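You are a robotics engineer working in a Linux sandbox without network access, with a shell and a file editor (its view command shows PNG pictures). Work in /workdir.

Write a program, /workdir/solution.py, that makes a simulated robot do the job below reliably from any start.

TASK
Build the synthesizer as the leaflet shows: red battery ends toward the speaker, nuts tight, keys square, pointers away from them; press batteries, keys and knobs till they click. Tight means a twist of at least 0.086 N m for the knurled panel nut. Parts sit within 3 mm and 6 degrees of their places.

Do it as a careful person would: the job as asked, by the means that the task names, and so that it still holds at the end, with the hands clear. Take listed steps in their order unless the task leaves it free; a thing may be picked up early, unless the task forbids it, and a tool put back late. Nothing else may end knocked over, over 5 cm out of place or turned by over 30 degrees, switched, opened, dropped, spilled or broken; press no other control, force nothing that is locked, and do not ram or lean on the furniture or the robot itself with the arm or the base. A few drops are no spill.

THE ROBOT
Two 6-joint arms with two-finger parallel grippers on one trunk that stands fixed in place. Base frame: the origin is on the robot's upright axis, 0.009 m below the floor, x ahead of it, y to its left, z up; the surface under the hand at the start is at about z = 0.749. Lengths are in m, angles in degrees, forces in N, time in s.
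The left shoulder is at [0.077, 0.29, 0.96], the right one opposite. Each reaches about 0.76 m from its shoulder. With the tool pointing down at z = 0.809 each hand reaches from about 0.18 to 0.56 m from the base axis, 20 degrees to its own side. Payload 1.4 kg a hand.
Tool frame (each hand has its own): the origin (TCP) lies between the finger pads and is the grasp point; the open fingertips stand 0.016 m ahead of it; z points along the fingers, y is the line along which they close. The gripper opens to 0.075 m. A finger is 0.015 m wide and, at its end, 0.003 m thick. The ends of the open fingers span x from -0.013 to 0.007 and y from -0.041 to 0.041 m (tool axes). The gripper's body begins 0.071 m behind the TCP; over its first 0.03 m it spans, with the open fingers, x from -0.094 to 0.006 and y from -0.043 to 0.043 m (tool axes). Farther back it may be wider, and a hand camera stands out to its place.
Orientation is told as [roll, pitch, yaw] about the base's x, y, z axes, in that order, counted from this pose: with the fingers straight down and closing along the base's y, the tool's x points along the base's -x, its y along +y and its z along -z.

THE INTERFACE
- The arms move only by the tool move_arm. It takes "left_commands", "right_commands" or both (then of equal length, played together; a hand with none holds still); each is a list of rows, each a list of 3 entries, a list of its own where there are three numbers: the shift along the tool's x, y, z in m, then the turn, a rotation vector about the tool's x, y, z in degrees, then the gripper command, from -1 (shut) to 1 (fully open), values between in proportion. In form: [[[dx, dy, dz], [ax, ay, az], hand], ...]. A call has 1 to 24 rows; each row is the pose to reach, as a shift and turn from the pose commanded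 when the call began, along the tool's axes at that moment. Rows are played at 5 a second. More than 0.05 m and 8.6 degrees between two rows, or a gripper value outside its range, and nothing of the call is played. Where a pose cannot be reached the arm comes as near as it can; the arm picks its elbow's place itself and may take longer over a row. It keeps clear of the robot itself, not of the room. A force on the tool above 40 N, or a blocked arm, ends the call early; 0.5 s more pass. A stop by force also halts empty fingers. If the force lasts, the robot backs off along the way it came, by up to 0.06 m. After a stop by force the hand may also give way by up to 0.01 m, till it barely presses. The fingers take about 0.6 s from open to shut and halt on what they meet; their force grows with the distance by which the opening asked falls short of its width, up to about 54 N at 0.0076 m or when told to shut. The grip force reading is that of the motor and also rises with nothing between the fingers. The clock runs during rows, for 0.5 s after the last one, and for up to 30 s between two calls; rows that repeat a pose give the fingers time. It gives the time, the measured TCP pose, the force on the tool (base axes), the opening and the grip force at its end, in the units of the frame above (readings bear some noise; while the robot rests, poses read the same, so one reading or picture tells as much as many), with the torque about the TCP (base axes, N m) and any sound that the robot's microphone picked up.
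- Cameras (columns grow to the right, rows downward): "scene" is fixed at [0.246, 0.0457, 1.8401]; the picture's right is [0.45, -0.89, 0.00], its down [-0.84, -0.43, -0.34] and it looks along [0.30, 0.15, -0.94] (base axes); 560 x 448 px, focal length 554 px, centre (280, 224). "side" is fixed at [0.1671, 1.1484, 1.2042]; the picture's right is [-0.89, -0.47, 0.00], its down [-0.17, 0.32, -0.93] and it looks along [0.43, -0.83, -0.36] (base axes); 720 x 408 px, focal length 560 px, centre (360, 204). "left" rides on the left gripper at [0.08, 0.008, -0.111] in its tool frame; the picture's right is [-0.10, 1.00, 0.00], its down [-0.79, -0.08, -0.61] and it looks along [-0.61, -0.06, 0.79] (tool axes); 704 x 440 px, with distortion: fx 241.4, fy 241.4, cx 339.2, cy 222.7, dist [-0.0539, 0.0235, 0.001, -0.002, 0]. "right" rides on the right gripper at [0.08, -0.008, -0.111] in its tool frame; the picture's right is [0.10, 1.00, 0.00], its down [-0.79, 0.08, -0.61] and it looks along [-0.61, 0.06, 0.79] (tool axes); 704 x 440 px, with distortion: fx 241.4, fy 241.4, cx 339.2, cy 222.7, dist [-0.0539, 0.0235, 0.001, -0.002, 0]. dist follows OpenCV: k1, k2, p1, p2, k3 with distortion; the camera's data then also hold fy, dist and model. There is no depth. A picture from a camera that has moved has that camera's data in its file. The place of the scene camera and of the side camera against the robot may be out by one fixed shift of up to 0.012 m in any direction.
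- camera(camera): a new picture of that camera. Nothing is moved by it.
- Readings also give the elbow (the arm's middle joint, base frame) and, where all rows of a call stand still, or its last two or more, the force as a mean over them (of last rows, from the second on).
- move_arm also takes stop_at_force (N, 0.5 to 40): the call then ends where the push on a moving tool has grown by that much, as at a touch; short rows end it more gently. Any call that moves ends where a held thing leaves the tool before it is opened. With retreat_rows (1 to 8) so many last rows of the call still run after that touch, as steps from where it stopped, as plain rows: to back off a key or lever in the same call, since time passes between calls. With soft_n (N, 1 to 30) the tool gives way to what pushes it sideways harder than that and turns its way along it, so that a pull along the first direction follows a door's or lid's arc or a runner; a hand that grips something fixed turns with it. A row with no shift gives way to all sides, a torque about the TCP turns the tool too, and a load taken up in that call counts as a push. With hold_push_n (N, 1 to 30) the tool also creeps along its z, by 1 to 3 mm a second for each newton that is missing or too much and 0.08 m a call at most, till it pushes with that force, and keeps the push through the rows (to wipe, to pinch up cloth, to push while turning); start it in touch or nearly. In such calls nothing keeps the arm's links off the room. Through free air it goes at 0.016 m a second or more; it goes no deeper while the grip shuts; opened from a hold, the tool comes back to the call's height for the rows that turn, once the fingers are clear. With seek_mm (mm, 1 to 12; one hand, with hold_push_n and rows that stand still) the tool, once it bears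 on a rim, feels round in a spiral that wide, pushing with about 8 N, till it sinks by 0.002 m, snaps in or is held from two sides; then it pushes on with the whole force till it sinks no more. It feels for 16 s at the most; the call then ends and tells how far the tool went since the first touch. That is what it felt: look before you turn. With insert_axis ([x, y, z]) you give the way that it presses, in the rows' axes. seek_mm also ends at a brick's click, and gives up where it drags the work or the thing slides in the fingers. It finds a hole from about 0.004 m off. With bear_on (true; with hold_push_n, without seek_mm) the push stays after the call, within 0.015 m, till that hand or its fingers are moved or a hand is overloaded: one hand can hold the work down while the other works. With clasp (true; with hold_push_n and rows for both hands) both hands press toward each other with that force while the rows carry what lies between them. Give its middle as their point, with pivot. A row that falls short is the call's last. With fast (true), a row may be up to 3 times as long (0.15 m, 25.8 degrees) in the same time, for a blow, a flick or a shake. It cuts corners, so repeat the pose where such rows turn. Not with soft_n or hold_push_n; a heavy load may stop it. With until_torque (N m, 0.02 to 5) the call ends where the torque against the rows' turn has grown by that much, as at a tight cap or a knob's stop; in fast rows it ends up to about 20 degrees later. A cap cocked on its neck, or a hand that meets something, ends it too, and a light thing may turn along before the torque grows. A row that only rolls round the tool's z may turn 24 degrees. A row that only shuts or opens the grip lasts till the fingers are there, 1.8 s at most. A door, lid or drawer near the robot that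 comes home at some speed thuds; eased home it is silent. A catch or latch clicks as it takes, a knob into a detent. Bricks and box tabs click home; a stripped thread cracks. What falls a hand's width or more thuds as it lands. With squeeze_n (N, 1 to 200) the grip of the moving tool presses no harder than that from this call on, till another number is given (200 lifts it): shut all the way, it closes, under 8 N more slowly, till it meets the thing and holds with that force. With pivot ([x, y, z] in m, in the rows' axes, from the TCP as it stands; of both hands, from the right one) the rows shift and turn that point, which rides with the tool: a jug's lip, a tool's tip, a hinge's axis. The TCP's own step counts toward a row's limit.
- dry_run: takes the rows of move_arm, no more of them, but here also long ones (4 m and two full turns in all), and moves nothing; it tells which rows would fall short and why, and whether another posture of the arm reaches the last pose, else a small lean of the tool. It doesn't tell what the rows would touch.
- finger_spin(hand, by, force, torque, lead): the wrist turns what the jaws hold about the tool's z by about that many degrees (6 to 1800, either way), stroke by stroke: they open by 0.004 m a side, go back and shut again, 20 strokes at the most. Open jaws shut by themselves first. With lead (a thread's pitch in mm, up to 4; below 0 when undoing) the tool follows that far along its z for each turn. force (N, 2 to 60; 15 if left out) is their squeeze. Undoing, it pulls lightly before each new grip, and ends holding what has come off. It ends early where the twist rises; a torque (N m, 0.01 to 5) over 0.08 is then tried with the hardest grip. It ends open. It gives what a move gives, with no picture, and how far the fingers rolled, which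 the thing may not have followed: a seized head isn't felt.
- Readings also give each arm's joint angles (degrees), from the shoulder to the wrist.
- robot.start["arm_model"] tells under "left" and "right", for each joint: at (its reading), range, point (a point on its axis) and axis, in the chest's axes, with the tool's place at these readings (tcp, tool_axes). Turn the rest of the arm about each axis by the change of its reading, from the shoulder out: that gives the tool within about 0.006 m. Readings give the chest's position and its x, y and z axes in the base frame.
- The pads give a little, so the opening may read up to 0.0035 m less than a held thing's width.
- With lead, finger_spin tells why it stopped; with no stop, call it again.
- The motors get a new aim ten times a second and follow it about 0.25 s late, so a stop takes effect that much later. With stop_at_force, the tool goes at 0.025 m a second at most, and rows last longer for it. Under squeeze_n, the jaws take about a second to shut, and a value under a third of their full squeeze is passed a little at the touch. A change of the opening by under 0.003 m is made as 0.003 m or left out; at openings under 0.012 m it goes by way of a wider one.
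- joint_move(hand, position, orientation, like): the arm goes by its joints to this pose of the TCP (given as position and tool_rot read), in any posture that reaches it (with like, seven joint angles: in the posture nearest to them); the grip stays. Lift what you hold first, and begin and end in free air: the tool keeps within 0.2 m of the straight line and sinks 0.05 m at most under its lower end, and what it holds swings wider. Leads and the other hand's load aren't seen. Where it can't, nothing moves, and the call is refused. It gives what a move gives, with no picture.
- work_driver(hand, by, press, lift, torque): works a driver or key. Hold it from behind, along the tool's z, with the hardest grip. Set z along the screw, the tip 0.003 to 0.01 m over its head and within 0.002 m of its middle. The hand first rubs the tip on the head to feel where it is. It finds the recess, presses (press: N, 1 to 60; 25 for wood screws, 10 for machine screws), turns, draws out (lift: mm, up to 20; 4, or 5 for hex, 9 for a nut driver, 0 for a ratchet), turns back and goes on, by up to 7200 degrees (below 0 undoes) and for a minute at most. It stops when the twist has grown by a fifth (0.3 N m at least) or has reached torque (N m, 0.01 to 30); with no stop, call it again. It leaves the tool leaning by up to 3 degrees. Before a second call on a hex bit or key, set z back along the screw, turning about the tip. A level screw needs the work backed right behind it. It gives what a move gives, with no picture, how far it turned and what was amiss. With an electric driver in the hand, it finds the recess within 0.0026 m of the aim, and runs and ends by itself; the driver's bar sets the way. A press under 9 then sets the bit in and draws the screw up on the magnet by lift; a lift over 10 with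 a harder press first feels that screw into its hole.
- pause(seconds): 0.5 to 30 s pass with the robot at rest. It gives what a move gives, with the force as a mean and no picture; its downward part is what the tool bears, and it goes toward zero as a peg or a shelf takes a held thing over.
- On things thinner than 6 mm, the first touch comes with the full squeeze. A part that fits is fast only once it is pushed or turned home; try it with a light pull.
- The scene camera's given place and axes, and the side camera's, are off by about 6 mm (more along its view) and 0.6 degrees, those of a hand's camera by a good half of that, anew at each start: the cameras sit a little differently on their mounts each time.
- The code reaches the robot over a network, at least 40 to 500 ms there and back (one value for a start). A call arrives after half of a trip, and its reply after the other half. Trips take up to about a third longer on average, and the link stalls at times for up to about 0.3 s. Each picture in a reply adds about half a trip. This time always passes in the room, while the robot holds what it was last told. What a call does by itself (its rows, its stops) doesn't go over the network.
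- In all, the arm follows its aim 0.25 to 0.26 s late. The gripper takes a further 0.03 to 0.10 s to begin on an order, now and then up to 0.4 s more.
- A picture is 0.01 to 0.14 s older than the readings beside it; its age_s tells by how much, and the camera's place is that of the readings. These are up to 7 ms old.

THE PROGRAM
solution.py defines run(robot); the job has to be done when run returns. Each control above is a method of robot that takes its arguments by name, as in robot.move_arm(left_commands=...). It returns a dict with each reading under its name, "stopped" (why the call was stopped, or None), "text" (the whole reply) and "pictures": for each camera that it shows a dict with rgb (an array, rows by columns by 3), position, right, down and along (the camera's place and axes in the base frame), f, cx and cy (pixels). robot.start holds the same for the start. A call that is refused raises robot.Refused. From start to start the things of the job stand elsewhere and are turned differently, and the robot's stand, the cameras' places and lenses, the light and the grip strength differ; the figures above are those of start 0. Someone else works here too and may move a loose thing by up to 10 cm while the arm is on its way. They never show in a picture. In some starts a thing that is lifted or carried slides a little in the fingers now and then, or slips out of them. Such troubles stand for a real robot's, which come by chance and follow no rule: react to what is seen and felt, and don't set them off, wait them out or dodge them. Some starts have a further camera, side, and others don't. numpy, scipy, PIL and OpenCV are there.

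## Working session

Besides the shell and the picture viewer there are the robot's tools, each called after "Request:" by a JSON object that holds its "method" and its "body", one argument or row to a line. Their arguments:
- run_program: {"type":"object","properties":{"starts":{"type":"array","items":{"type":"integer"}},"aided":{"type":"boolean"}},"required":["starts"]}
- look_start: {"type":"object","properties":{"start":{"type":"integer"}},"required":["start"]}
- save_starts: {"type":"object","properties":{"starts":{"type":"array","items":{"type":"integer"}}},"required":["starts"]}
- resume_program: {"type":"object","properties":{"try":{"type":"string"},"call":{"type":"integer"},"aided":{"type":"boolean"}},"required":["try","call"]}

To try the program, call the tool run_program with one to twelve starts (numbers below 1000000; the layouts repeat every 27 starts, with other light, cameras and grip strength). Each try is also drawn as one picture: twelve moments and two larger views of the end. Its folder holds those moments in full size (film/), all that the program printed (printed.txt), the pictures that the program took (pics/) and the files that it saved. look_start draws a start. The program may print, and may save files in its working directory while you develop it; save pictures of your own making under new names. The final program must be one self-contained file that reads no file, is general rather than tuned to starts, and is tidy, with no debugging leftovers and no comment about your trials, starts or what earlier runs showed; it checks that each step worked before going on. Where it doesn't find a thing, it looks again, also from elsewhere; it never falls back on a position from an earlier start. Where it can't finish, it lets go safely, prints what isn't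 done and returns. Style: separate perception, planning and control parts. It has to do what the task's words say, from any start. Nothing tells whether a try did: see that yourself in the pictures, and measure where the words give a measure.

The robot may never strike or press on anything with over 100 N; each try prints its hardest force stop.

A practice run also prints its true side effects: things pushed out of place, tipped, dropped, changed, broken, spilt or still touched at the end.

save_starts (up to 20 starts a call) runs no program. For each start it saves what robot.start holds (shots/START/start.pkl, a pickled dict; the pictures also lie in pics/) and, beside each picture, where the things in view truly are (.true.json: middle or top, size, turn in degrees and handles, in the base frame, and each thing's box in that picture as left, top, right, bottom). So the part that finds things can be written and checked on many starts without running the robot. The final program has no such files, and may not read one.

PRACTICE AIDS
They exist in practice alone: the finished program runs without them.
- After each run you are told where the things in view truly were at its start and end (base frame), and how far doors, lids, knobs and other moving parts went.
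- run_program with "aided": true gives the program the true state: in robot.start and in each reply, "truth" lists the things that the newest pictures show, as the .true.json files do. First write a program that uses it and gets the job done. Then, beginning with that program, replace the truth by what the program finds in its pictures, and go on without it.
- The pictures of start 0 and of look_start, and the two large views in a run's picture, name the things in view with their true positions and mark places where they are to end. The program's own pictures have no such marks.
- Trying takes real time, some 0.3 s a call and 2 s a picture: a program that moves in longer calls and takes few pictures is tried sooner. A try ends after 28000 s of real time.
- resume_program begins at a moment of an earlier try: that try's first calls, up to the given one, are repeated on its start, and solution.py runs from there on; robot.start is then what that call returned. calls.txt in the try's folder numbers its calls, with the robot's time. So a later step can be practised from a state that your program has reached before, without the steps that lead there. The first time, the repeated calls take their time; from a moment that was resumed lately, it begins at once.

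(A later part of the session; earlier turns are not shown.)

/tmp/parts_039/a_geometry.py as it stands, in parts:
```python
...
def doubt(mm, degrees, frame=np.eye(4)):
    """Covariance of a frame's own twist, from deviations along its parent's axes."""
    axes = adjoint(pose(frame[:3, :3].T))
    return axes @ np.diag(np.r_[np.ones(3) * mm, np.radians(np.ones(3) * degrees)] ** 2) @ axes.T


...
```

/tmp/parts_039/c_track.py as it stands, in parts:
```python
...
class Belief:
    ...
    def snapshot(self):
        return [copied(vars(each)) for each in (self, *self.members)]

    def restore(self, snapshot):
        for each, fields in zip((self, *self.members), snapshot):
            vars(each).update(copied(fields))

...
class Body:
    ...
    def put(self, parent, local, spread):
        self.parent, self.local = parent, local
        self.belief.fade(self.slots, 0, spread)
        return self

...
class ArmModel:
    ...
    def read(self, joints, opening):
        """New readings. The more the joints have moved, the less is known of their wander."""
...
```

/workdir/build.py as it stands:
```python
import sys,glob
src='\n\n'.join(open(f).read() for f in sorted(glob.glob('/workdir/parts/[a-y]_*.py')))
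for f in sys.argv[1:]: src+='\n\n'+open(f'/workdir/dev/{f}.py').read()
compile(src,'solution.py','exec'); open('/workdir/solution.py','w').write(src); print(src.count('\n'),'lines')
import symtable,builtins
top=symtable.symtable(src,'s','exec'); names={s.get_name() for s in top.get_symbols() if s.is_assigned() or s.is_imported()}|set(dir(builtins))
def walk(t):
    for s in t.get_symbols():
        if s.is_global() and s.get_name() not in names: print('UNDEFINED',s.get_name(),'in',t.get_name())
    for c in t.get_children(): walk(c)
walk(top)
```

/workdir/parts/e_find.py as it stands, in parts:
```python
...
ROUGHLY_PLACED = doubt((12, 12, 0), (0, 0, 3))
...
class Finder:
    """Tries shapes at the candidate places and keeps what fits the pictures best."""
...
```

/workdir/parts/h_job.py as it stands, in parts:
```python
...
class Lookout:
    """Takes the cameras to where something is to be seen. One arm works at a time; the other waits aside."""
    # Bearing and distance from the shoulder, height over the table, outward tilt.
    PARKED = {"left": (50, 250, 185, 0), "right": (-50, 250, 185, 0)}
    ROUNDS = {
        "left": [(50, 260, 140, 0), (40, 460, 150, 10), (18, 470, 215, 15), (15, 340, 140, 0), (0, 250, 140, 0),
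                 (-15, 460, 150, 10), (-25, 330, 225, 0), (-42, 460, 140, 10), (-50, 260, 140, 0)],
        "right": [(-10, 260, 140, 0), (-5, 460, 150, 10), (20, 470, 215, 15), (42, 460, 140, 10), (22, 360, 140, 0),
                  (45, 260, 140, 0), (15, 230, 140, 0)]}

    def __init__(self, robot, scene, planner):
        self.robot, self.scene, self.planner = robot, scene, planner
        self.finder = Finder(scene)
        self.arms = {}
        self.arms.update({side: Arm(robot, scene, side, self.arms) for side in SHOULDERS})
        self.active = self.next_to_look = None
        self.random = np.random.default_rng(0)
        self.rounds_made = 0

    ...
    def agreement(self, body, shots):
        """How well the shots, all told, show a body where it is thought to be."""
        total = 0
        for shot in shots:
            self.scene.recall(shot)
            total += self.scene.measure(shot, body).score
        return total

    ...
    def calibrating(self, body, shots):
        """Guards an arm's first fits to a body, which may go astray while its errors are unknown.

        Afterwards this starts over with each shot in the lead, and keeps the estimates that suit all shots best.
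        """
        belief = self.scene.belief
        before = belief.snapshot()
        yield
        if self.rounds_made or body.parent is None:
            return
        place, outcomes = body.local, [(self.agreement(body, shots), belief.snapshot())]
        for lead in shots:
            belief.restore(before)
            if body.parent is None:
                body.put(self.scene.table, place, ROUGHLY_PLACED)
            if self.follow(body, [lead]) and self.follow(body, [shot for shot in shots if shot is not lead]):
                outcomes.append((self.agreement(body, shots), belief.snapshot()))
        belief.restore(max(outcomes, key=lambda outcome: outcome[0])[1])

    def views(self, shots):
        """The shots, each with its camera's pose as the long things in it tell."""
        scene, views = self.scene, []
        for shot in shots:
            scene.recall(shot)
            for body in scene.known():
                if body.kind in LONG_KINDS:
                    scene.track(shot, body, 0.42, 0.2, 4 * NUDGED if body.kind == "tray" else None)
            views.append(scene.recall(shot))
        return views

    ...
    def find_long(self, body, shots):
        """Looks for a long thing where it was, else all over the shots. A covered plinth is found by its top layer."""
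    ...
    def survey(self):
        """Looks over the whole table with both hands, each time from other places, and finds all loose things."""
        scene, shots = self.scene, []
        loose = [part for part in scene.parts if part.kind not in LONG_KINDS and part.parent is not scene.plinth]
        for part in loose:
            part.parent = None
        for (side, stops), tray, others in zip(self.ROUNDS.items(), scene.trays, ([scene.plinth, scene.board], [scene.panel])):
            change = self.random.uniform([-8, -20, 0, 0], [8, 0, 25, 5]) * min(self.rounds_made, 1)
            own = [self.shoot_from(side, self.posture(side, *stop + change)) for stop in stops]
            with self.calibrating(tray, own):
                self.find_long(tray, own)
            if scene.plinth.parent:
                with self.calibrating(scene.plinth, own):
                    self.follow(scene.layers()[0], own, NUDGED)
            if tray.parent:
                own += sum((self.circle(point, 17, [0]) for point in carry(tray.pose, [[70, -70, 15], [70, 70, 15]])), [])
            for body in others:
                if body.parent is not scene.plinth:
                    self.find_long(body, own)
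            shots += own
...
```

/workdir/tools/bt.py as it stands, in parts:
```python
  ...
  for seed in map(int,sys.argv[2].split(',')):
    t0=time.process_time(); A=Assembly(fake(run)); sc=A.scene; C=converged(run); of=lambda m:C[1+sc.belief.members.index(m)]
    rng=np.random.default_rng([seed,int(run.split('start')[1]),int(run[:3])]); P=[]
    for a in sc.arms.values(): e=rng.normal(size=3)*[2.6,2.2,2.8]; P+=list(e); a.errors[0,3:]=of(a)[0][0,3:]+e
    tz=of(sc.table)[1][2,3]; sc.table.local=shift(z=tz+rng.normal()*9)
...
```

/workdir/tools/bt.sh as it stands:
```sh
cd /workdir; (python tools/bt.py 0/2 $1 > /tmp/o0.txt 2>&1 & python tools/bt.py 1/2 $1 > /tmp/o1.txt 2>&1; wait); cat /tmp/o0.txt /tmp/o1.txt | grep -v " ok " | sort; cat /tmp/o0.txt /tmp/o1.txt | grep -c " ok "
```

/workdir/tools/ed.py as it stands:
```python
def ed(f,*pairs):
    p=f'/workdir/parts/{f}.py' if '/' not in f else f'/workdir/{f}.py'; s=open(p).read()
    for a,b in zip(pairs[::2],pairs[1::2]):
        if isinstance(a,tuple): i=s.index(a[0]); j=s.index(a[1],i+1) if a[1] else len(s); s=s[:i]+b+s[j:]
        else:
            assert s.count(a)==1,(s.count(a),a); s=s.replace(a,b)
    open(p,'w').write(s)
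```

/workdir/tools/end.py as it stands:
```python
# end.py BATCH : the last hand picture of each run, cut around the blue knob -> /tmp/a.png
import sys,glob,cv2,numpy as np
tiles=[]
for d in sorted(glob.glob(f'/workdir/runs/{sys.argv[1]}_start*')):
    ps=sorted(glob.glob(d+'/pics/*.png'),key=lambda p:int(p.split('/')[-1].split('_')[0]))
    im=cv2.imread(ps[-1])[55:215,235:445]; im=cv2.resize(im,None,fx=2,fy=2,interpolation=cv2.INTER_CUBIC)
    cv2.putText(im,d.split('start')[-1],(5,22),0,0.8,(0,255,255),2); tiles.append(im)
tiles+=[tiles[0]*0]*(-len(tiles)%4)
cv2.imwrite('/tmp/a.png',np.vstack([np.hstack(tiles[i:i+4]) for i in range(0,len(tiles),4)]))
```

```bash
cd /workdir && cat > /tmp/p_only.py <<'E'
_g=glob.glob
def only(p): return [x for x in _g(p) if 'states' not in p or any(k in x for k in ('033_start156','034_start173','040_start206'))]
glob.glob=only
def _lt(self,b,shots,rise=0,_f=Finder.long_thing):
    r=_f(self,b,shots,rise); print('   ',b.name,r,b.local[:2,3].round(),of(b)[1][:2,3].round()); return r
Finder.long_thing=_lt
E
PATCH=/tmp/p_only.py python tools/bt.py 0/1 2,3 > /tmp/o0.txt &
(echo "exec(open('/tmp/parts_039/e_find.py').read())"; cat /tmp/p_only.py) > /tmp/p_old.py; PATCH=/tmp/p_old.py python tools/bt.py 0/1 2,3 > /tmp/o1.txt; wait; paste /tmp/o0.txt /tmp/o1.txt | cut -c1-200
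```

```text
    left tray True [632. 498.] [633. 489.]	    left tray True [632. 499.] [633. 489.]
    plinth True [477. 229.] [334. 104.]	    plinth True [477. 229.] [334. 104.]
    right tray True [ 495. -106.] [ 506. -122.]	    right tray True [ 495. -112.] [ 506. -122.]
033_start156 2 ok [-0.3  0.1  0.  -0.3 -0.3 -0.5] -1 [-1.  1. -0.] 8s 	033_start156 2 ok [-0.3  0.  -0.  -0.1 -0.1 -0.3] 0 [ 1. -2.  0.] 11s 
    left tray False [376. 360.] [633. 489.]	    left tray False [500. 108.] [633. 489.]
    plinth True [476. 228.] [334. 104.]	    plinth True [476. 228.] [334. 104.]
033_start156 3 BAD END [ 3.   2.4 -6.4 -1.8 -1.1  2.3]	033_start156 3 BAD END [ 3.   2.4 -6.4 -1.8 -1.1  2.3]
    left tray True [501. 562.] [517. 550.]	    left tray True [501. 562.] [517. 550.]
    plinth True [389. 164.] [298.  50.]	    plinth True [389. 164.] [298.  50.]
    right tray True [ 468. -102.] [537. -88.]	    right tray True [ 468. -102.] [537. -88.]
034_start173 2 ok [-0.2 -0.1 -0.2 -0.  -0.1 -0.2] -1 [-4. -1.  5.] 9s 	034_start173 2 ok [-0.2 -0.1 -0.2 -0.  -0.1 -0.2] -1 [-4. -1.  5.] 9s 
    left tray True [499. 564.] [517. 550.]	    left tray True [499. 564.] [517. 550.]
    plinth True [389. 164.] [298.  50.]	    plinth True [389. 164.] [298.  50.]
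    right tray True [ 485. -111.] [537. -88.]	    right tray True [ 485. -111.] [537. -88.]
034_start173 3 BAD [-0.2 -0.1 -0.3  0.1  0.3  0.1] -1 [-19.   3.   3.] 8s [ 0.8 -3.8 -5.   2.1  2.  -3.6]	034_start173 3 BAD [-0.2 -0.1 -0.3  0.1  0.3  0.1] -1 [-19.   3.   3.] 8s [ 0.8 -3.8 -5.   2.1
    left tray False [380. 509.] [630. 556.]	    left tray False [268. 132.] [630. 556.]
    plinth True [525. 167.] [420. 276.]	    plinth True [525. 167.] [420. 276.]
040_start206 2 BAD END [ 3.3  2.1 -5.7 -1.3  1.9  1.9]	040_start206 2 BAD END [ 3.3  2.1 -5.7 -1.3  1.9  1.9]
    left tray True [629. 552.] [630. 556.]	    left tray True [629. 552.] [630. 556.]
    plinth True [522. 169.] [420. 276.]	    plinth True [522. 169.] [420. 276.]
    right tray True [562. -49.] [548. -51.]	    right tray True [562. -49.] [548. -51.]
040_start206 3 ok [-0.3  0.1 -0.3 -0.1  0.   0.1] -6 [ 6. -3. -3.] 6s 	040_start206 3 ok [-0.3  0.1 -0.3 -0.1  0.   0.1] -6 [ 6. -3. -3.] 7s 
```

```bash
cd /workdir && python - <<'E'
exec(open('tools/ed.py').read())
ed('h_job','''body.put(self.scene.table, place, ROUGHLY_PLACED)''','''body.put(self.scene.table, place, doubt((35, 15, 0), (0, 0, 3)))''')
E
cat > /tmp/sum.py <<'E'
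import re,numpy as np
R=np.array([[float(x) for x in re.findall(r'\[([^\]]*)\]',l)[1].split()] for f in ('/tmp/o0.txt','/tmp/o1.txt') for l in open(f) if 'END' not in l and '[' in l]); print(len(R),np.sqrt((R**2).mean(0)).round(1),abs(R).max(0))
E
time bash tools/bt.sh 3,4; python /tmp/sum.py
```

```text
031_start141 4 BAD [-0.2  0.1  0.1 -8.   5.  -0.2] -1 [  1.  -7. -16.] 7s [ 3.9  4.5  3.4 -5.3  1.2  2.5]
033_start156 3 BAD END [ 3.   2.4 -6.4 -1.8 -1.1  2.3]
96
97 [3.6 2.6 4. ] [10.  8. 16.]
real	7m15.258s
user	13m18.199s
sys	0m1.520s
```

```bash
cd /workdir && sed -i "s/('033_start156','034_start173','040_start206')/('031_start141',)/" /tmp/p_only.py && cat >> /tmp/p_only.py <<'E'
def ag(s,b,sh,_ag=Lookout.agreement):
    r=_ag(s,b,sh); a=s.scene.arms['right']
    if sh[0].side=='right': print('   agree',b.name,round(r,2),b.local[:2,3].round(),(a.errors[0]-of(a)[0][0])[3:].round(1))
    return r
Lookout.agreement=ag
E
PATCH=/tmp/p_only.py python tools/bt.py 0/1 4 > /tmp/o0.txt &
(echo "exec(open('/tmp/parts_039/e_find.py').read());exec(open('/tmp/parts_039/h_job.py').read())"; sleep 1; cat /tmp/p_only.py) > /tmp/p_old.py; cd /workdir; PATCH=/tmp/p_old.py python tools/bt.py 0/1 4 > /tmp/o1.txt; wait; cat /tmp/o0.txt /tmp/o1.txt | cut -c1-200
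```

```text
    left tray True [469. 568.] [470. 581.]
    plinth True [467. 294.] [313. 273.]
    right tray True [621.  12.] [554.  15.]
   agree right tray 2.43 [620.  12.] [-7.7  5.  -0.3]
   agree plinth 0.43 [467. 295.] [-7.7  5.  -0.3]
031_start141 4 BAD [-0.2  0.1  0.1 -8.   5.  -0.2] -1 [  1.  -7. -16.] 8s [ 3.9  4.5  3.4 -5.3  1.2  2.5]
    left tray True [469. 568.] [470. 581.]
    plinth True [468. 294.] [313. 273.]
    right tray True [598.   5.] [554.  15.]
   agree right tray 3.67 [593.   0.] [-2.   1.6  2.1]
   agree right tray 2.76 [582. -20.] [-0.7  2.6  4.3]
   agree plinth 0.81 [467. 295.] [-2.   1.6  2.1]
031_start141 4 BAD [-0.2  0.1  0.1 -1.   1.6  2.2] -1 [ 28.  -3. -22.] 10s [ 3.9  4.5  3.4 -5.3  1.2  2.5]
```

```bash
cd /workdir && sed -i 's/e=rng.normal(size=3)\*\[2.6,2.2,2.8\]/e=rng.normal(size=3)*[2.6,2.2,2.8]*(1.6 if seed>9 else 1)/; s/np.round(P,1) if bad else ../&,AG/; s/print(run,seed,.BAD END.,np.round(P,1)/&,AG/; s/t0=time.process_time(); A=/AG={}; &/' tools/bt.py && cat > /tmp/p_ag.py <<'E'
def ag(s,b,sh,_ag=Lookout.agreement):
    r=_ag(s,b,sh); k=sh[0].side[0]+b.kind[0]; AG[k]=max(AG.get(k,0),round(float(r),2)); return r
Lookout.agreement=ag
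E
time PATCH=/tmp/p_ag.py bash tools/bt.sh 10; cat > /tmp/sum2.py <<'E'
import numpy as np
A=[eval(l[l.index('{'):]) for f in ('/tmp/o0.txt','/tmp/o1.txt') for l in open(f) if ' ok ' in l]
for k in ('lt','rt','rp'): print(k,np.sort([a.get(k,0) for a in A])[[0,1,2,3,4,10,20,-1]])
E
python /tmp/sum2.py
```

```text
031_start140 10 BAD [ 5.7 -4.1  7.2  0.1 -0.1 -0.2] -2 [-4. -8. -7.] 17s [-0.8 -2.6  5.9  3.8 -1.8 -1.6] {'lt': 1.99, 'rt': 4.04}
031_start141 10 BAD [-0.2  0.  -0.  -6.   1.2  0.1] -1 [21. -5. -5.] 11s [ 7.1  2.  -7.3 -7.9 -2.4 -0.7] {'lt': 4.59, 'rt': 2.74, 'rp': 0.48}
033_start150 10 BAD [-0.1 -0.3 -0.5  2.2  2.4 -2.2] -4 [-8. -9.  2.] 13s [  0.2  -2.  -10.5  -0.8   7.7  -9.3] {'lt': 4.28, 'rt': 3.24, 'rp': 1.13}
033_start155 10 BAD END [ 8.8  0.5 -5.4  0.4  3.9  1.1] {}
034_start160 10 BAD END [-7.4 -6.4 -1.5  3.9 -2.7  1.9] {}
034_start161 10 BAD END [  1.3 -10.2  -0.7  -7.6  -1.1  -1.3] {}
034_start162 10 BAD [-0.3  0.1 -0.   0.8  1.3  0.9] -1 [ 6. -2. -3.] 8s [-1.9 -1.9 -5.7  2.5  8.3 -3.6] {'lt': 4.87, 'rt': 4.08, 'rp': 2.94}
034_start164 10 BAD END [-9.3 -4.6 -0.9 -2.8 -1.4  3.9] {}
41
lt [3.81 4.   4.12 4.2  4.21 4.54 4.75 6.01]
rt [3.88 3.88 3.98 4.01 4.02 4.16 4.27 4.95]
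rp [2.46 2.71 2.73 2.73 2.74 2.96 3.62 5.35]
real	4m12.001s
user	8m13.702s
sys	0m1.406s
```

```bash
cd /workdir && python - <<'E'
exec(open('tools/ed.py').read())
ed('h_job','''    def views(self, shots):
''','''    def find_tray(self, tray, shots):
        """As long as an arm's first shots of its tray don't agree, this starts over from other guesses at the wrist's errors."""
        belief, arm = self.scene.belief, self.scene.arms[shots[0].side]
        before, outcomes = belief.snapshot(), []
        for guess in [(0, 0, 0), *itertools.product((-4, 4), (-3, 3), (-4, 4))]:
            belief.restore(before)
            arm.errors[0, 3:] += guess
            with self.calibrating(tray, shots):
                found = self.find_long(tray, shots)
            outcomes.append((found and self.agreement(tray, shots), belief.snapshot()))
            if self.rounds_made or outcomes[-1][0] > self.AGREED:
                break
        belief.restore(max(outcomes, key=lambda outcome: outcome[0])[1])

    def views(self, shots):
''','''            with self.calibrating(tray, own):
                self.find_long(tray, own)
''','''            self.find_tray(tray, own)
''','''(45, 260, 140, 0), (15, 230, 140, 0)]}
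''','''(45, 260, 140, 0), (15, 230, 140, 0)]}
    AGREED = 3.8
''')
E
time PATCH=/tmp/p_ag.py bash tools/bt.sh 10; python /tmp/sum2.py; python /tmp/sum.py
```

```text
034_start162 10 BAD [-0.3  0.1 -0.   0.8  1.3  0.9] -1 [ 6. -2. -3.] 9s [-1.9 -1.9 -5.7  2.5  8.3 -3.6] {'lt': 4.87, 'rt': 4.08, 'rp': 2.94}
48
lt [3.54 3.81 4.   4.12 4.2  4.31 4.59 6.01]
rt [3.88 3.88 3.93 3.98 4.02 4.12 4.23 4.96]
rp [2.14 2.46 2.65 2.71 2.73 2.82 3.3  5.35]
49 [4.5 2.6 4. ] [11.  9.  9.]
real	5m2.999s
user	9m19.102s
sys	0m1.758s
```

```bash
cd /workdir && python tools/end.py 039 >/dev/null 2>&1; cp /tmp/a.png /tmp/end039.png; for d in runs/0*/pics; do case $d in *039_start198*|*039_start206*) ;; *) rm -rf $d;; esac; done; python build.py log job verdict; rm -rf /tmp/parts_044; cp -r parts /tmp/parts_044
```

```text
2523 lines
```

Request:
{"method": "run_program", "body": {
  "starts": [207,208,209,210,211,212,213,214,215,216],
  "aided": true
}}

```text
start 207: the program ran to its end; ended at 2075 s after 898 calls; force stops 0; side effects: none; picture: runs/044_start207/film.png
truly, at the start (base frame, m): synthesizer plinth middle [0.373, 0.179, 0.765], turned 158.0 degrees; speaker middle [0.375, 0.576, 0.75], turned -20.0 degrees; circuit board middle [0.589, 0.493, 0.757], turned 95.0 degrees; front panel middle [0.559, -0.079, 0.751], turned -92.0 degrees; battery middle [0.486, 0.534, 0.747], turned -166.0 degrees; battery middle [0.304, 0.496, 0.739], turned 151.0 degrees; knurled panel nut middle [0.344, -0.061, 0.746], turned 9.0 degrees; knurled panel nut middle [0.208, -0.02, 0.738], turned 149.0 degrees; key cap middle [0.495, 0.034, 0.746], turned -172.0 degrees; key cap middle [0.481, -0.026, 0.746], turned -92.0 degrees; key cap middle [0.479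, -0.076, 0.746], turned -92.0 degrees; key cap middle [0.477, -0.126, 0.746], turned -92.0 degrees; key cap middle [0.481, -0.158, 0.746], turned -170.0 degrees; red knob middle [0.427, 0.034, 0.748], turned -128.0 degrees; yellow knob middle [0.33, -0.113, 0.748], turned 68.0 degrees; green knob middle [0.392, -0.19, 0.748], turned -77.0 degrees
truly, at the end (base frame, m): synthesizer plinth middle [0.283, 0.233, 0.765], turned -91.0 degrees; speaker middle [0.281, 0.165, 0.76], turned -57.0 degrees; circuit board middle [0.283, 0.234, 0.786], turned -91.0 degrees; front panel middle [0.283, 0.234, 0.785], turned -91.0 degrees; battery middle [0.284, 0.303, 0.762], turned -91.0 degrees; battery middle [0.283, 0.241, 0.761], turned -91.0 degrees; knurled panel nut middle [0.281, 0.115, 0.793], turned -112.0 degrees; knurled panel nut middle [0.285, 0.351, 0.793], turned 20.0 degrees; key cap middle [0.27, 0.314, 0.795], turned -90.0 degrees; key cap middle [0.27, 0.274, 0.795], turned 0.0 degrees; key cap middle [0.269, 0.234, 0.795], turned -1.0 degrees; key cap middle [0.268, 0.194, 0.795], turned -90.0 degrees; key cap middle [0.267, 0.154, 0.795], turned -90.0 degrees; red knob middle [0.297, 0.293, 0.795], turned -91.0 degrees; yellow knob middle [0.296, 0.253, 0.795], turned -92.0 degrees; green knob middle [0.295, 0.213, 0.795], turned -90.0 degrees

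start 208: the program ran to its end; ended at 1963 s after 868 calls; force stops 0; side effects: none; picture: runs/044_start208/film.png
truly, at the start (base frame, m): synthesizer plinth middle [0.405, 0.155, 0.765], turned -5.0 degrees; speaker middle [0.476, 0.36, 0.75], turned 164.0 degrees; circuit board middle [0.656, 0.427, 0.762], turned -98.0 degrees; front panel middle [0.573, -0.121, 0.751], turned -102.0 degrees; battery middle [0.511, 0.551, 0.747], turned 8.0 degrees; battery middle [0.391, 0.394, 0.739], turned -41.0 degrees; knurled panel nut middle [0.341, -0.13, 0.746], turned -92.0 degrees; knurled panel nut middle [0.451, -0.019, 0.746], turned 68.0 degrees; key cap middle [0.516, -0.006, 0.746], turned -102.0 degrees; key cap middle [0.505, -0.055, 0.746], turned -102.0 degrees; key cap middle [0.495, -0.104, 0.746], turned -102.0 degrees; key cap middle [0.484, -0.153, 0.746], turned -102.0 degrees; key cap middle [0.55, 0.029, 0.742], turned 142.0 degrees; red knob middle [0.477, 0.013, 0.748], turned -124.0 degrees; yellow knob middle [0.465, -0.209, 0.748], turned -101.0 degrees; green knob middle [0.382, -0.108, 0.748], turned 49.0 degrees
truly, at the end (base frame, m): synthesizer plinth middle [0.314, 0.129, 0.765], turned -106.0 degrees; speaker middle [0.295, 0.064, 0.76], turned -10.0 degrees; circuit board middle [0.313, 0.129, 0.786], turned -107.0 degrees; front panel middle [0.314, 0.13, 0.785], turned -106.0 degrees; battery middle [0.334, 0.196, 0.761], turned -106.0 degrees; battery middle [0.316, 0.136, 0.761], turned -107.0 degrees; knurled panel nut middle [0.28, 0.016, 0.793], turned -124.0 degrees; knurled panel nut middle [0.347, 0.242, 0.793], turned -45.0 degrees; key cap middle [0.311, 0.172, 0.795], turned 74.0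 degrees; key cap middle [0.3, 0.133, 0.795], turned -16.0 degrees; key cap middle [0.289, 0.095, 0.795], turned -106.0 degrees; key cap middle [0.277, 0.057, 0.795], turned -106.0 degrees; key cap middle [0.323, 0.21, 0.795], turned -106.0 degrees; red knob middle [0.343, 0.183, 0.795], turned -108.0 degrees; yellow knob middle [0.332, 0.145, 0.795], turned -106.0 degrees; green knob middle [0.32, 0.106, 0.795], turned -107.0 degrees

start 209: the program ran to its end; ended at 2272 s after 979 calls; force stops 0; side effects: none; picture: runs/044_start209/film.png
truly, at the start (base frame, m): synthesizer plinth middle [0.384, 0.247, 0.768], turned -157.0 degrees; speaker middle [0.507, 0.469, 0.753], turned -111.0 degrees; circuit board middle [0.608, 0.439, 0.755], turned -87.0 degrees; front panel middle [0.649, 0.006, 0.754], turned -87.0 degrees; battery middle [0.373, 0.689, 0.742], turned -174.0 degrees; battery middle [0.335, 0.459, 0.742], turned -81.0 degrees; knurled panel nut middle [0.485, -0.072, 0.749], turned 55.0 degrees; knurled panel nut middle [0.418, -0.008, 0.749], turned -103.0 degrees; key cap middle [0.565, 0.102, 0.749], turned -87.0 degrees; key cap middle [0.581, 0.063, 0.749], turned -131.0 degrees; key cap middle [0.57, 0.002, 0.749], turned -87.0 degrees; key cap middle [0.572, -0.048, 0.749], turned -87.0 degrees; key cap middle [0.588, -0.084, 0.749], turned 40.0 degrees; red knob middle [0.347, 0.01, 0.743], turned 30.0 degrees; yellow knob middle [0.502, 0.017, 0.751], turned -121.0 degrees; green knob middle [0.33, 0.109, 0.743], turned -113.0 degrees
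truly, at the end (base frame, m): synthesizer plinth middle [0.31, 0.28, 0.768], turned -89.0 degrees; speaker middle [0.312, 0.212, 0.763], turned 59.0 degrees; circuit board middle [0.31, 0.28, 0.789], turned -89.0 degrees; front panel middle [0.31, 0.281, 0.788], turned -89.0 degrees; battery middle [0.309, 0.35, 0.765], turned -89.0 degrees; battery middle [0.31, 0.288, 0.764], turned -89.0 degrees; knurled panel nut middle [0.313, 0.162, 0.796], turned 62.0 degrees; knurled panel nut middle [0.308, 0.398, 0.796], turned -107.0 degrees; key cap middle [0.294, 0.36, 0.798], turned -89.0 degrees; key cap middle [0.295, 0.32, 0.798], turned -89.0 degrees; key cap middle [0.296, 0.28, 0.798], turned 2.0 degrees; key cap middle [0.297, 0.24, 0.798], turned 2.0 degrees; key cap middle [0.298, 0.2, 0.798], turned 92.0 degrees; red knob middle [0.322, 0.341, 0.798], turned -89.0 degrees; yellow knob middle [0.323, 0.301, 0.798], turned -88.0 degrees; green knob middle [0.324, 0.261, 0.798], turned -87.0 degrees

start 210: the program ran to its end; ended at 2119 s after 870 calls; force stops 0; side effects: none; picture: runs/044_start210/film.png
truly, at the start (base frame, m): synthesizer plinth middle [0.464, 0.23, 0.763], turned -166.0 degrees; speaker middle [0.495, 0.557, 0.748], turned -50.0 degrees; circuit board middle [0.662, 0.589, 0.758], turned -79.0 degrees; front panel middle [0.588, -0.142, 0.75], turned -103.0 degrees; battery middle [0.475, 0.433, 0.745], turned 151.0 degrees; battery middle [0.488, 0.476, 0.745], turned 156.0 degrees; knurled panel nut middle [0.456, 0.011, 0.745], turned 121.0 degrees; knurled panel nut middle [0.443, -0.178, 0.745], turned -99.0 degrees; key cap middle [0.546, -0.004, 0.745], turned -42.0 degrees; key cap middle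 [0.521, -0.076, 0.745], turned -103.0 degrees; key cap middle [0.509, -0.136, 0.745], turned -3.0 degrees; key cap middle [0.523, -0.174, 0.745], turned -10.0 degrees; key cap middle [0.493, -0.232, 0.745], turned -64.0 degrees; red knob middle [0.338, -0.095, 0.739], turned -117.0 degrees; yellow knob middle [0.35, -0.172, 0.746], turned -48.0 degrees; green knob middle [0.381, -0.136, 0.746], turned 78.0 degrees
truly, at the end (base frame, m): synthesizer plinth middle [0.327, 0.108, 0.763], turned -103.0 degrees; speaker middle [0.312, 0.042, 0.758], turned 66.0 degrees; circuit board middle [0.327, 0.108, 0.785], turned -103.0 degrees; front panel middle [0.326, 0.109, 0.784], turned -103.0 degrees; battery middle [0.329, 0.116, 0.759], turned -103.0 degrees; battery middle [0.342, 0.177, 0.76], turned -103.0 degrees; knurled panel nut middle [0.353, 0.224, 0.792], turned -153.0 degrees; knurled panel nut middle [0.3, -0.007, 0.792], turned -128.0 degrees; key cap middle [0.331, 0.189, 0.794], turned -102.0 degrees; key cap middle [0.322, 0.15, 0.794], turned -13.0 degrees; key cap middle [0.313, 0.111, 0.794], turned 77.0 degrees; key cap middle [0.304, 0.072, 0.794], turned -103.0 degrees; key cap middle [0.295, 0.033, 0.794], turned 78.0 degrees; red knob middle [0.353, 0.164, 0.794], turned -105.0 degrees; yellow knob middle [0.344, 0.125, 0.794], turned -101.0 degrees; green knob middle [0.335, 0.086, 0.794], turned -103.0 degrees

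start 211: the program ran to its end; ended at 2448 s after 1016 calls; force stops 0; side effects: none; picture: runs/044_start211/film.png
truly, at the start (base frame, m): synthesizer plinth middle [0.495, 0.123, 0.764], turned -4.0 degrees; speaker middle [0.621, 0.51, 0.745], turned 134.0 degrees; circuit board middle [0.74, 0.313, 0.761], turned -117.0 degrees; front panel middle [0.65, -0.243, 0.751], turned -105.0 degrees; battery middle [0.535, 0.284, 0.746], turned -53.0 degrees; battery middle [0.694, 0.388, 0.746], turned -151.0 degrees; knurled panel nut middle [0.442, -0.315, 0.746], turned -78.0 degrees; knurled panel nut middle [0.356, -0.111, 0.738], turned 34.0 degrees; key cap middle [0.602, -0.08, 0.738], turned 157.0 degrees; key cap middle [0.619, -0.15, 0.746], turned 113.0 degrees; key cap middle [0.572, -0.222, 0.746], turned -105.0 degrees; key cap middle [0.56, -0.27, 0.746], turned -105.0 degrees; key cap middle [0.547, -0.319, 0.746], turned -105.0 degrees; red knob middle [0.418, -0.236, 0.747], turned 13.0 degrees; yellow knob middle [0.455, -0.255, 0.747], turned -67.0 degrees; green knob middle [0.438, -0.185, 0.747], turned 71.0 degrees
truly, at the end (base frame, m): synthesizer plinth middle [0.401, 0.1, 0.764], turned -105.0 degrees; speaker middle [0.383, 0.034, 0.759], turned -27.0 degrees; circuit board middle [0.401, 0.1, 0.785], turned -105.0 degrees; front panel middle [0.401, 0.101, 0.784], turned -105.0 degrees; battery middle [0.403, 0.108, 0.76], turned -106.0 degrees; battery middle [0.42, 0.167, 0.76], turned -106.0 degrees; knurled panel nut middle [0.37, -0.014, 0.792], turned -97.0 degrees; knurled panel nut middle [0.432, 0.214, 0.792], turned -53.0 degrees; key cap middle [0.409, 0.18, 0.794], turned 164.0 degrees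; key cap middle [0.398, 0.142, 0.794], turned 164.0 degrees; key cap middle [0.387, 0.103, 0.794], turned 165.0 degrees; key cap middle [0.377, 0.065, 0.794], turned 166.0 degrees; key cap middle [0.366, 0.026, 0.795], turned -17.0 degrees; red knob middle [0.429, 0.154, 0.795], turned -105.0 degrees; yellow knob middle [0.419, 0.115, 0.795], turned -104.0 degrees; green knob middle [0.408, 0.077, 0.795], turned -106.0 degrees

start 212: the program ran to its end; ended at 2328 s after 1006 calls; force stops 0; side effects: none; picture: runs/044_start212/film.png
truly, at the start (base frame, m): synthesizer plinth middle [0.397, 0.181, 0.771], turned 2.0 degrees; speaker middle [0.459, 0.482, 0.748], turned -10.0 degrees; circuit board middle [0.657, 0.361, 0.768], turned -69.0 degrees; front panel middle [0.58, -0.14, 0.758], turned -102.0 degrees; battery middle [0.515, 0.582, 0.753], turned -80.0 degrees; battery middle [0.537, 0.367, 0.758], turned -89.0 degrees; knurled panel nut middle [0.473, -0.082, 0.753], turned -25.0 degrees; knurled panel nut middle [0.5, -0.028, 0.753], turned -90.0 degrees; key cap middle [0.47, 0.03, 0.745], turned -61.0 degrees; key cap middle [0.512, -0.075, 0.753], turned -102.0 degrees; key cap middle [0.496, -0.139, 0.753], turned 80.0 degrees; key cap middle [0.492, -0.173, 0.753], turned -102.0 degrees; key cap middle [0.481, -0.266, 0.745], turned -94.0 degrees; red knob middle [0.429, -0.265, 0.747], turned 175.0 degrees; yellow knob middle [0.323, -0.073, 0.746], turned 94.0 degrees; green knob middle [0.372, -0.208, 0.754], turned -75.0 degrees
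truly, at the end (base frame, m): synthesizer plinth middle [0.365, 0.199, 0.771], turned -90.0 degrees; speaker middle [0.366, 0.131, 0.766], turned -54.0 degrees; circuit board middle [0.364, 0.2, 0.792], turned -90.0 degrees; front panel middle [0.364, 0.2, 0.791], turned -90.0 degrees; battery middle [0.364, 0.269, 0.767], turned -90.0 degrees; battery middle [0.365, 0.207, 0.767], turned -90.0 degrees; knurled panel nut middle [0.366, 0.081, 0.799], turned 158.0 degrees; knurled panel nut middle [0.364, 0.317, 0.799], turned -19.0 degrees; key cap middle [0.35, 0.28, 0.801], turned 0.0 degrees; key cap middle [0.35, 0.24, 0.801], turned 90.0 degrees; key cap middle [0.35, 0.2, 0.801], turned 91.0 degrees; key cap middle [0.35, 0.16, 0.801], turned -90.0 degrees; key cap middle [0.351, 0.12, 0.801], turned -89.0 degrees; red knob middle [0.377, 0.26, 0.802], turned -87.0 degrees; yellow knob middle [0.377, 0.22, 0.802], turned -89.0 degrees; green knob middle [0.377, 0.18, 0.802], turned -89.0 degrees

start 213: the program ran to its end; ended at 2505 s after 1030 calls; force stops 0; side effects: none; picture: runs/044_start213/film.png
truly, at the start (base frame, m): synthesizer plinth middle [0.397, 0.223, 0.768], turned 145.0 degrees; speaker middle [0.257, 0.397, 0.745], turned 2.0 degrees; circuit board middle [0.592, 0.449, 0.765], turned -95.0 degrees; front panel middle [0.526, -0.146, 0.755], turned -100.0 degrees; battery middle [0.484, 0.576, 0.75], turned 104.0 degrees; battery middle [0.506, 0.34, 0.75], turned -24.0 degrees; knurled panel nut middle [0.323, -0.019, 0.75], turned 104.0 degrees; knurled panel nut middle [0.324, -0.209, 0.75], turned 155.0 degrees; key cap middle [0.492, -0.013, 0.75], turned 110.0 degrees; key cap middle [0.456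, -0.083, 0.75], turned -100.0 degrees; key cap middle [0.448, -0.132, 0.75], turned -100.0 degrees; key cap middle [0.464, -0.186, 0.75], turned -163.0 degrees; key cap middle [0.451, -0.229, 0.75], turned -99.0 degrees; red knob middle [0.236, -0.087, 0.743], turned 49.0 degrees; yellow knob middle [0.211, -0.001, 0.743], turned 79.0 degrees; green knob middle [0.347, 0.028, 0.743], turned 9.0 degrees
truly, at the end (base frame, m): synthesizer plinth middle [0.307, 0.21, 0.768], turned -90.0 degrees; speaker middle [0.307, 0.142, 0.763], turned -110.0 degrees; circuit board middle [0.307, 0.211, 0.789], turned -90.0 degrees; front panel middle [0.307, 0.21, 0.788], turned -90.0 degrees; battery middle [0.307, 0.28, 0.764], turned -90.0 degrees; battery middle [0.307, 0.218, 0.765], turned -90.0 degrees; knurled panel nut middle [0.307, 0.328, 0.796], turned -127.0 degrees; knurled panel nut middle [0.307, 0.092, 0.796], turned 59.0 degrees; key cap middle [0.293, 0.291, 0.798], turned 0.0 degrees; key cap middle [0.293, 0.251, 0.798], turned 90.0 degrees; key cap middle [0.293, 0.211, 0.798], turned -89.0 degrees; key cap middle [0.293, 0.171, 0.798], turned -90.0 degrees; key cap middle [0.293, 0.131, 0.798], turned 1.0 degrees; red knob middle [0.32, 0.271, 0.799], turned -91.0 degrees; yellow knob middle [0.32, 0.231, 0.799], turned -88.0 degrees; green knob middle [0.32, 0.191, 0.799], turned -90.0 degrees

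start 214: the program ran to its end; ended at 2066 s after 906 calls; force stops 0; side effects: none; picture: runs/044_start214/film.png
truly, at the start (base frame, m): synthesizer plinth middle [0.476, 0.232, 0.764], turned 22.0 degrees; speaker middle [0.495, 0.545, 0.749], turned -127.0 degrees; circuit board middle [0.569, 0.587, 0.761], turned -93.0 degrees; front panel middle [0.573, -0.03, 0.75], turned -94.0 degrees; battery middle [0.4, 0.715, 0.746], turned -65.0 degrees; battery middle [0.399, 0.597, 0.746], turned -96.0 degrees; knurled panel nut middle [0.348, -0.085, 0.745], turned 8.0 degrees; knurled panel nut middle [0.432, 0.013, 0.745], turned -112.0 degrees; key cap middle [0.529, 0.092, 0.745], turned 66.0 degrees; key cap middle [0.497, 0.026, 0.745], turned -94.0 degrees; key cap middle [0.517, -0.019, 0.745], turned -121.0 degrees; key cap middle [0.511, -0.069, 0.745], turned 100.0 degrees; key cap middle [0.499, -0.148, 0.745], turned 56.0 degrees; red knob middle [0.45, -0.135, 0.747], turned 69.0 degrees; yellow knob middle [0.397, -0.138, 0.747], turned -153.0 degrees; green knob middle [0.276, 0.096, 0.739], turned 130.0 degrees
truly, at the end (base frame, m): synthesizer plinth middle [0.308, 0.293, 0.764], turned -90.0 degrees; speaker middle [0.309, 0.225, 0.759], turned 17.0 degrees; circuit board middle [0.309, 0.292, 0.785], turned -90.0 degrees; front panel middle [0.308, 0.292, 0.784], turned -90.0 degrees; battery middle [0.308, 0.363, 0.761], turned -90.0 degrees; battery middle [0.308, 0.301, 0.761], turned -90.0 degrees; knurled panel nut middle [0.309, 0.175, 0.792], turned -113.0 degrees; knurled panel nut middle [0.308, 0.411, 0.792], turned -137.0 degrees; key cap middle [0.294, 0.372, 0.794], turned -179.0 degrees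; key cap middle [0.294, 0.332, 0.794], turned -89.0 degrees; key cap middle [0.295, 0.292, 0.794], turned -90.0 degrees; key cap middle [0.295, 0.252, 0.794], turned -179.0 degrees; key cap middle [0.295, 0.212, 0.794], turned 91.0 degrees; red knob middle [0.321, 0.353, 0.795], turned -89.0 degrees; yellow knob middle [0.321, 0.313, 0.795], turned -91.0 degrees; green knob middle [0.322, 0.273, 0.795], turned -86.0 degrees

start 215: the program ran to its end; ended at 2617 s after 1013 calls; force stops 0; side effects: none; picture: runs/044_start215/film.png
truly, at the start (base frame, m): synthesizer plinth middle [0.448, 0.224, 0.783], turned -168.0 degrees; speaker middle [0.522, 0.383, 0.768], turned -2.0 degrees; circuit board middle [0.73, 0.545, 0.778], turned -92.0 degrees; front panel middle [0.625, -0.108, 0.769], turned -103.0 degrees; battery middle [0.648, 0.541, 0.765], turned 75.0 degrees; battery middle [0.492, 0.527, 0.757], turned -101.0 degrees; knurled panel nut middle [0.453, 0.066, 0.764], turned -99.0 degrees; knurled panel nut middle [0.467, -0.186, 0.764], turned -99.0 degrees; key cap middle [0.592, -0.001, 0.764], turned 6.0 degrees; key cap middle [0.559, -0.04, 0.764], turned -103.0 degrees; key cap middle [0.547, -0.089, 0.764], turned -103.0 degrees; key cap middle [0.52, -0.225, 0.76], turned -99.0 degrees; key cap middle [0.541, -0.176, 0.764], turned -114.0 degrees; red knob middle [0.466, -0.058, 0.766], turned -65.0 degrees; yellow knob middle [0.387, -0.04, 0.759], turned 84.0 degrees; green knob middle [0.387, -0.165, 0.766], turned -116.0 degrees
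truly, at the end (base frame, m): synthesizer plinth middle [0.327, 0.027, 0.783], turned -105.0 degrees; speaker middle [0.309, -0.04, 0.778], turned -150.0 degrees; circuit board middle [0.326, 0.026, 0.804], turned -105.0 degrees; front panel middle [0.327, 0.027, 0.803], turned -105.0 degrees; battery middle [0.345, 0.094, 0.779], turned -106.0 degrees; battery middle [0.329, 0.034, 0.779], turned -105.0 degrees; knurled panel nut middle [0.357, 0.141, 0.811], turned 123.0 degrees; knurled panel nut middle [0.296, -0.087, 0.811], turned 7.0 degrees; key cap middle [0.333, 0.107, 0.813], turned -106.0 degrees; key cap middle [0.323, 0.068, 0.813], turned -15.0 degrees; key cap middle [0.313, 0.03, 0.813], turned 76.0 degrees; key cap middle [0.292, -0.047, 0.813], turned 164.0 degrees; key cap middle [0.302, -0.009, 0.813], turned -15.0 degrees; red knob middle [0.354, 0.081, 0.813], turned -104.0 degrees; yellow knob middle [0.344, 0.042, 0.813], turned -106.0 degrees; green knob middle [0.334, 0.004, 0.813], turned -105.0 degrees

start 216: the program ran to its end; ended at 2874 s after 1069 calls; force stops 0; side effects: none; picture: runs/044_start216/film.png
truly, at the start (base frame, m): synthesizer plinth middle [0.487, 0.238, 0.782], turned 44.0 degrees; speaker middle [0.47, 0.462, 0.767], turned -3.0 degrees; circuit board middle [0.669, 0.608, 0.776], turned 97.0 degrees; front panel middle [0.611, -0.097, 0.769], turned -98.0 degrees; battery middle [0.418, 0.572, 0.756], turned -27.0 degrees; battery middle [0.529, 0.626, 0.767], turned 77.0 degrees; knurled panel nut middle [0.439, 0.051, 0.764], turned -71.0 degrees; knurled panel nut middle [0.516, 0.058, 0.756], turned 105.0 degrees; key cap middle [0.541, -0.069, 0.764], turned 7.0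 degrees; key cap middle [0.536, -0.102, 0.764], turned -100.0 degrees; key cap middle [0.405, 0.077, 0.756], turned -139.0 degrees; key cap middle [0.554, -0.032, 0.764], turned 61.0 degrees; key cap middle [0.564, 0.047, 0.761], turned -159.0 degrees; red knob middle [0.327, -0.02, 0.757], turned 86.0 degrees; yellow knob middle [0.41, -0.142, 0.765], turned 109.0 degrees; green knob middle [0.508, -0.137, 0.765], turned -87.0 degrees
truly, at the end (base frame, m): synthesizer plinth middle [0.332, 0.149, 0.782], turned -105.0 degrees; speaker middle [0.315, 0.083, 0.777], turned 179.0 degrees; circuit board middle [0.332, 0.149, 0.803], turned -105.0 degrees; front panel middle [0.331, 0.149, 0.802], turned -105.0 degrees; battery middle [0.334, 0.156, 0.779], turned -105.0 degrees; battery middle [0.349, 0.216, 0.778], turned -105.0 degrees; knurled panel nut middle [0.302, 0.035, 0.81], turned 153.0 degrees; knurled panel nut middle [0.361, 0.263, 0.81], turned 58.0 degrees; key cap middle [0.318, 0.152, 0.812], turned 76.0 degrees; key cap middle [0.308, 0.113, 0.812], turned -15.0 degrees; key cap middle [0.338, 0.229, 0.812], turned -13.0 degrees; key cap middle [0.328, 0.191, 0.812], turned 165.0 degrees; key cap middle [0.298, 0.075, 0.812], turned -15.0 degrees; red knob middle [0.359, 0.203, 0.813], turned -102.0 degrees; yellow knob middle [0.349, 0.165, 0.813], turned -102.0 degrees; green knob middle [0.339, 0.126, 0.813], turned -106.0 degrees
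```

```bash
cd /workdir && ls runs | tail -15 && grep -c '!!' runs/044_*/log.txt; cat build.py; wc -l parts/*
```

```text
039_start206
040_start198
040_start206
042_start206
043_start206
044_start207
044_start208
044_start209
044_start210
044_start211
044_start212
044_start213
044_start214
044_start215
044_start216
runs/044_start207/log.txt:0
runs/044_start208/log.txt:2
runs/044_start209/log.txt:1
runs/044_start210/log.txt:0
runs/044_start211/log.txt:1
runs/044_start212/log.txt:1
runs/044_start213/log.txt:1
runs/044_start214/log.txt:0
runs/044_start215/log.txt:1
runs/044_start216/log.txt:2
import sys,glob
src='\n\n'.join(open(f).read() for f in sorted(glob.glob('/workdir/parts/[a-y]_*.py')))
for f in sys.argv[1:]: src+='\n\n'+open(f'/workdir/dev/{f}.py').read()
compile(src,'solution.py','exec'); open('/workdir/solution.py','w').write(src); print(src.count('\n'),'lines')
import symtable,builtins
top=symtable.symtable(src,'s','exec'); names={s.get_name() for s in top.get_symbols() if s.is_assigned() or s.is_imported()}|set(dir(builtins))
def walk(t):
    for s in t.get_symbols():
        if s.is_global() and s.get_name() not in names: print('UNDEFINED',s.get_name(),'in',t.get_name())
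    for c in t.get_children(): walk(c)
walk(top)
   168 parts/a_geometry.py
   220 parts/b_shapes.py
   376 parts/c_track.py
   126 parts/d_scene.py
   310 parts/e_find.py
   307 parts/f_plan.py
   229 parts/g_control.py
   617 parts/h_job.py
  2353 total
```

```bash
cd /workdir && grep '!!' runs/044_*/log.txt | cut -c1-220 | head -80; python tools/end.py 044; df -h /workdir | tail -1
```

```text
runs/044_start208/log.txt:!! pick Setback the fingers don't get around the front panel #208
runs/044_start208/log.txt:!! pick Setback the key isn't where it was #691
runs/044_start209/log.txt:!! pick Setback out of reach #248
runs/044_start211/log.txt:!! pick Setback the green knob isn't where it was #733
runs/044_start212/log.txt:!! lay Setback something lies under the red knob #505
runs/044_start213/log.txt:!! fit Setback stopped in row 5 (left hand): the held thing left the tool; the commanded pose is now the measured one #153
runs/044_start215/log.txt:!! pick Setback out of reach #77
runs/044_start216/log.txt:!! pick Setback the battery isn't where it was #170
runs/044_start216/log.txt:!! lay Setback stopped in row 17 (right hand): the held thing left the tool; the commanded pose is now the measured one #849
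/dev/vda        252G   17G   65G  21% /
```

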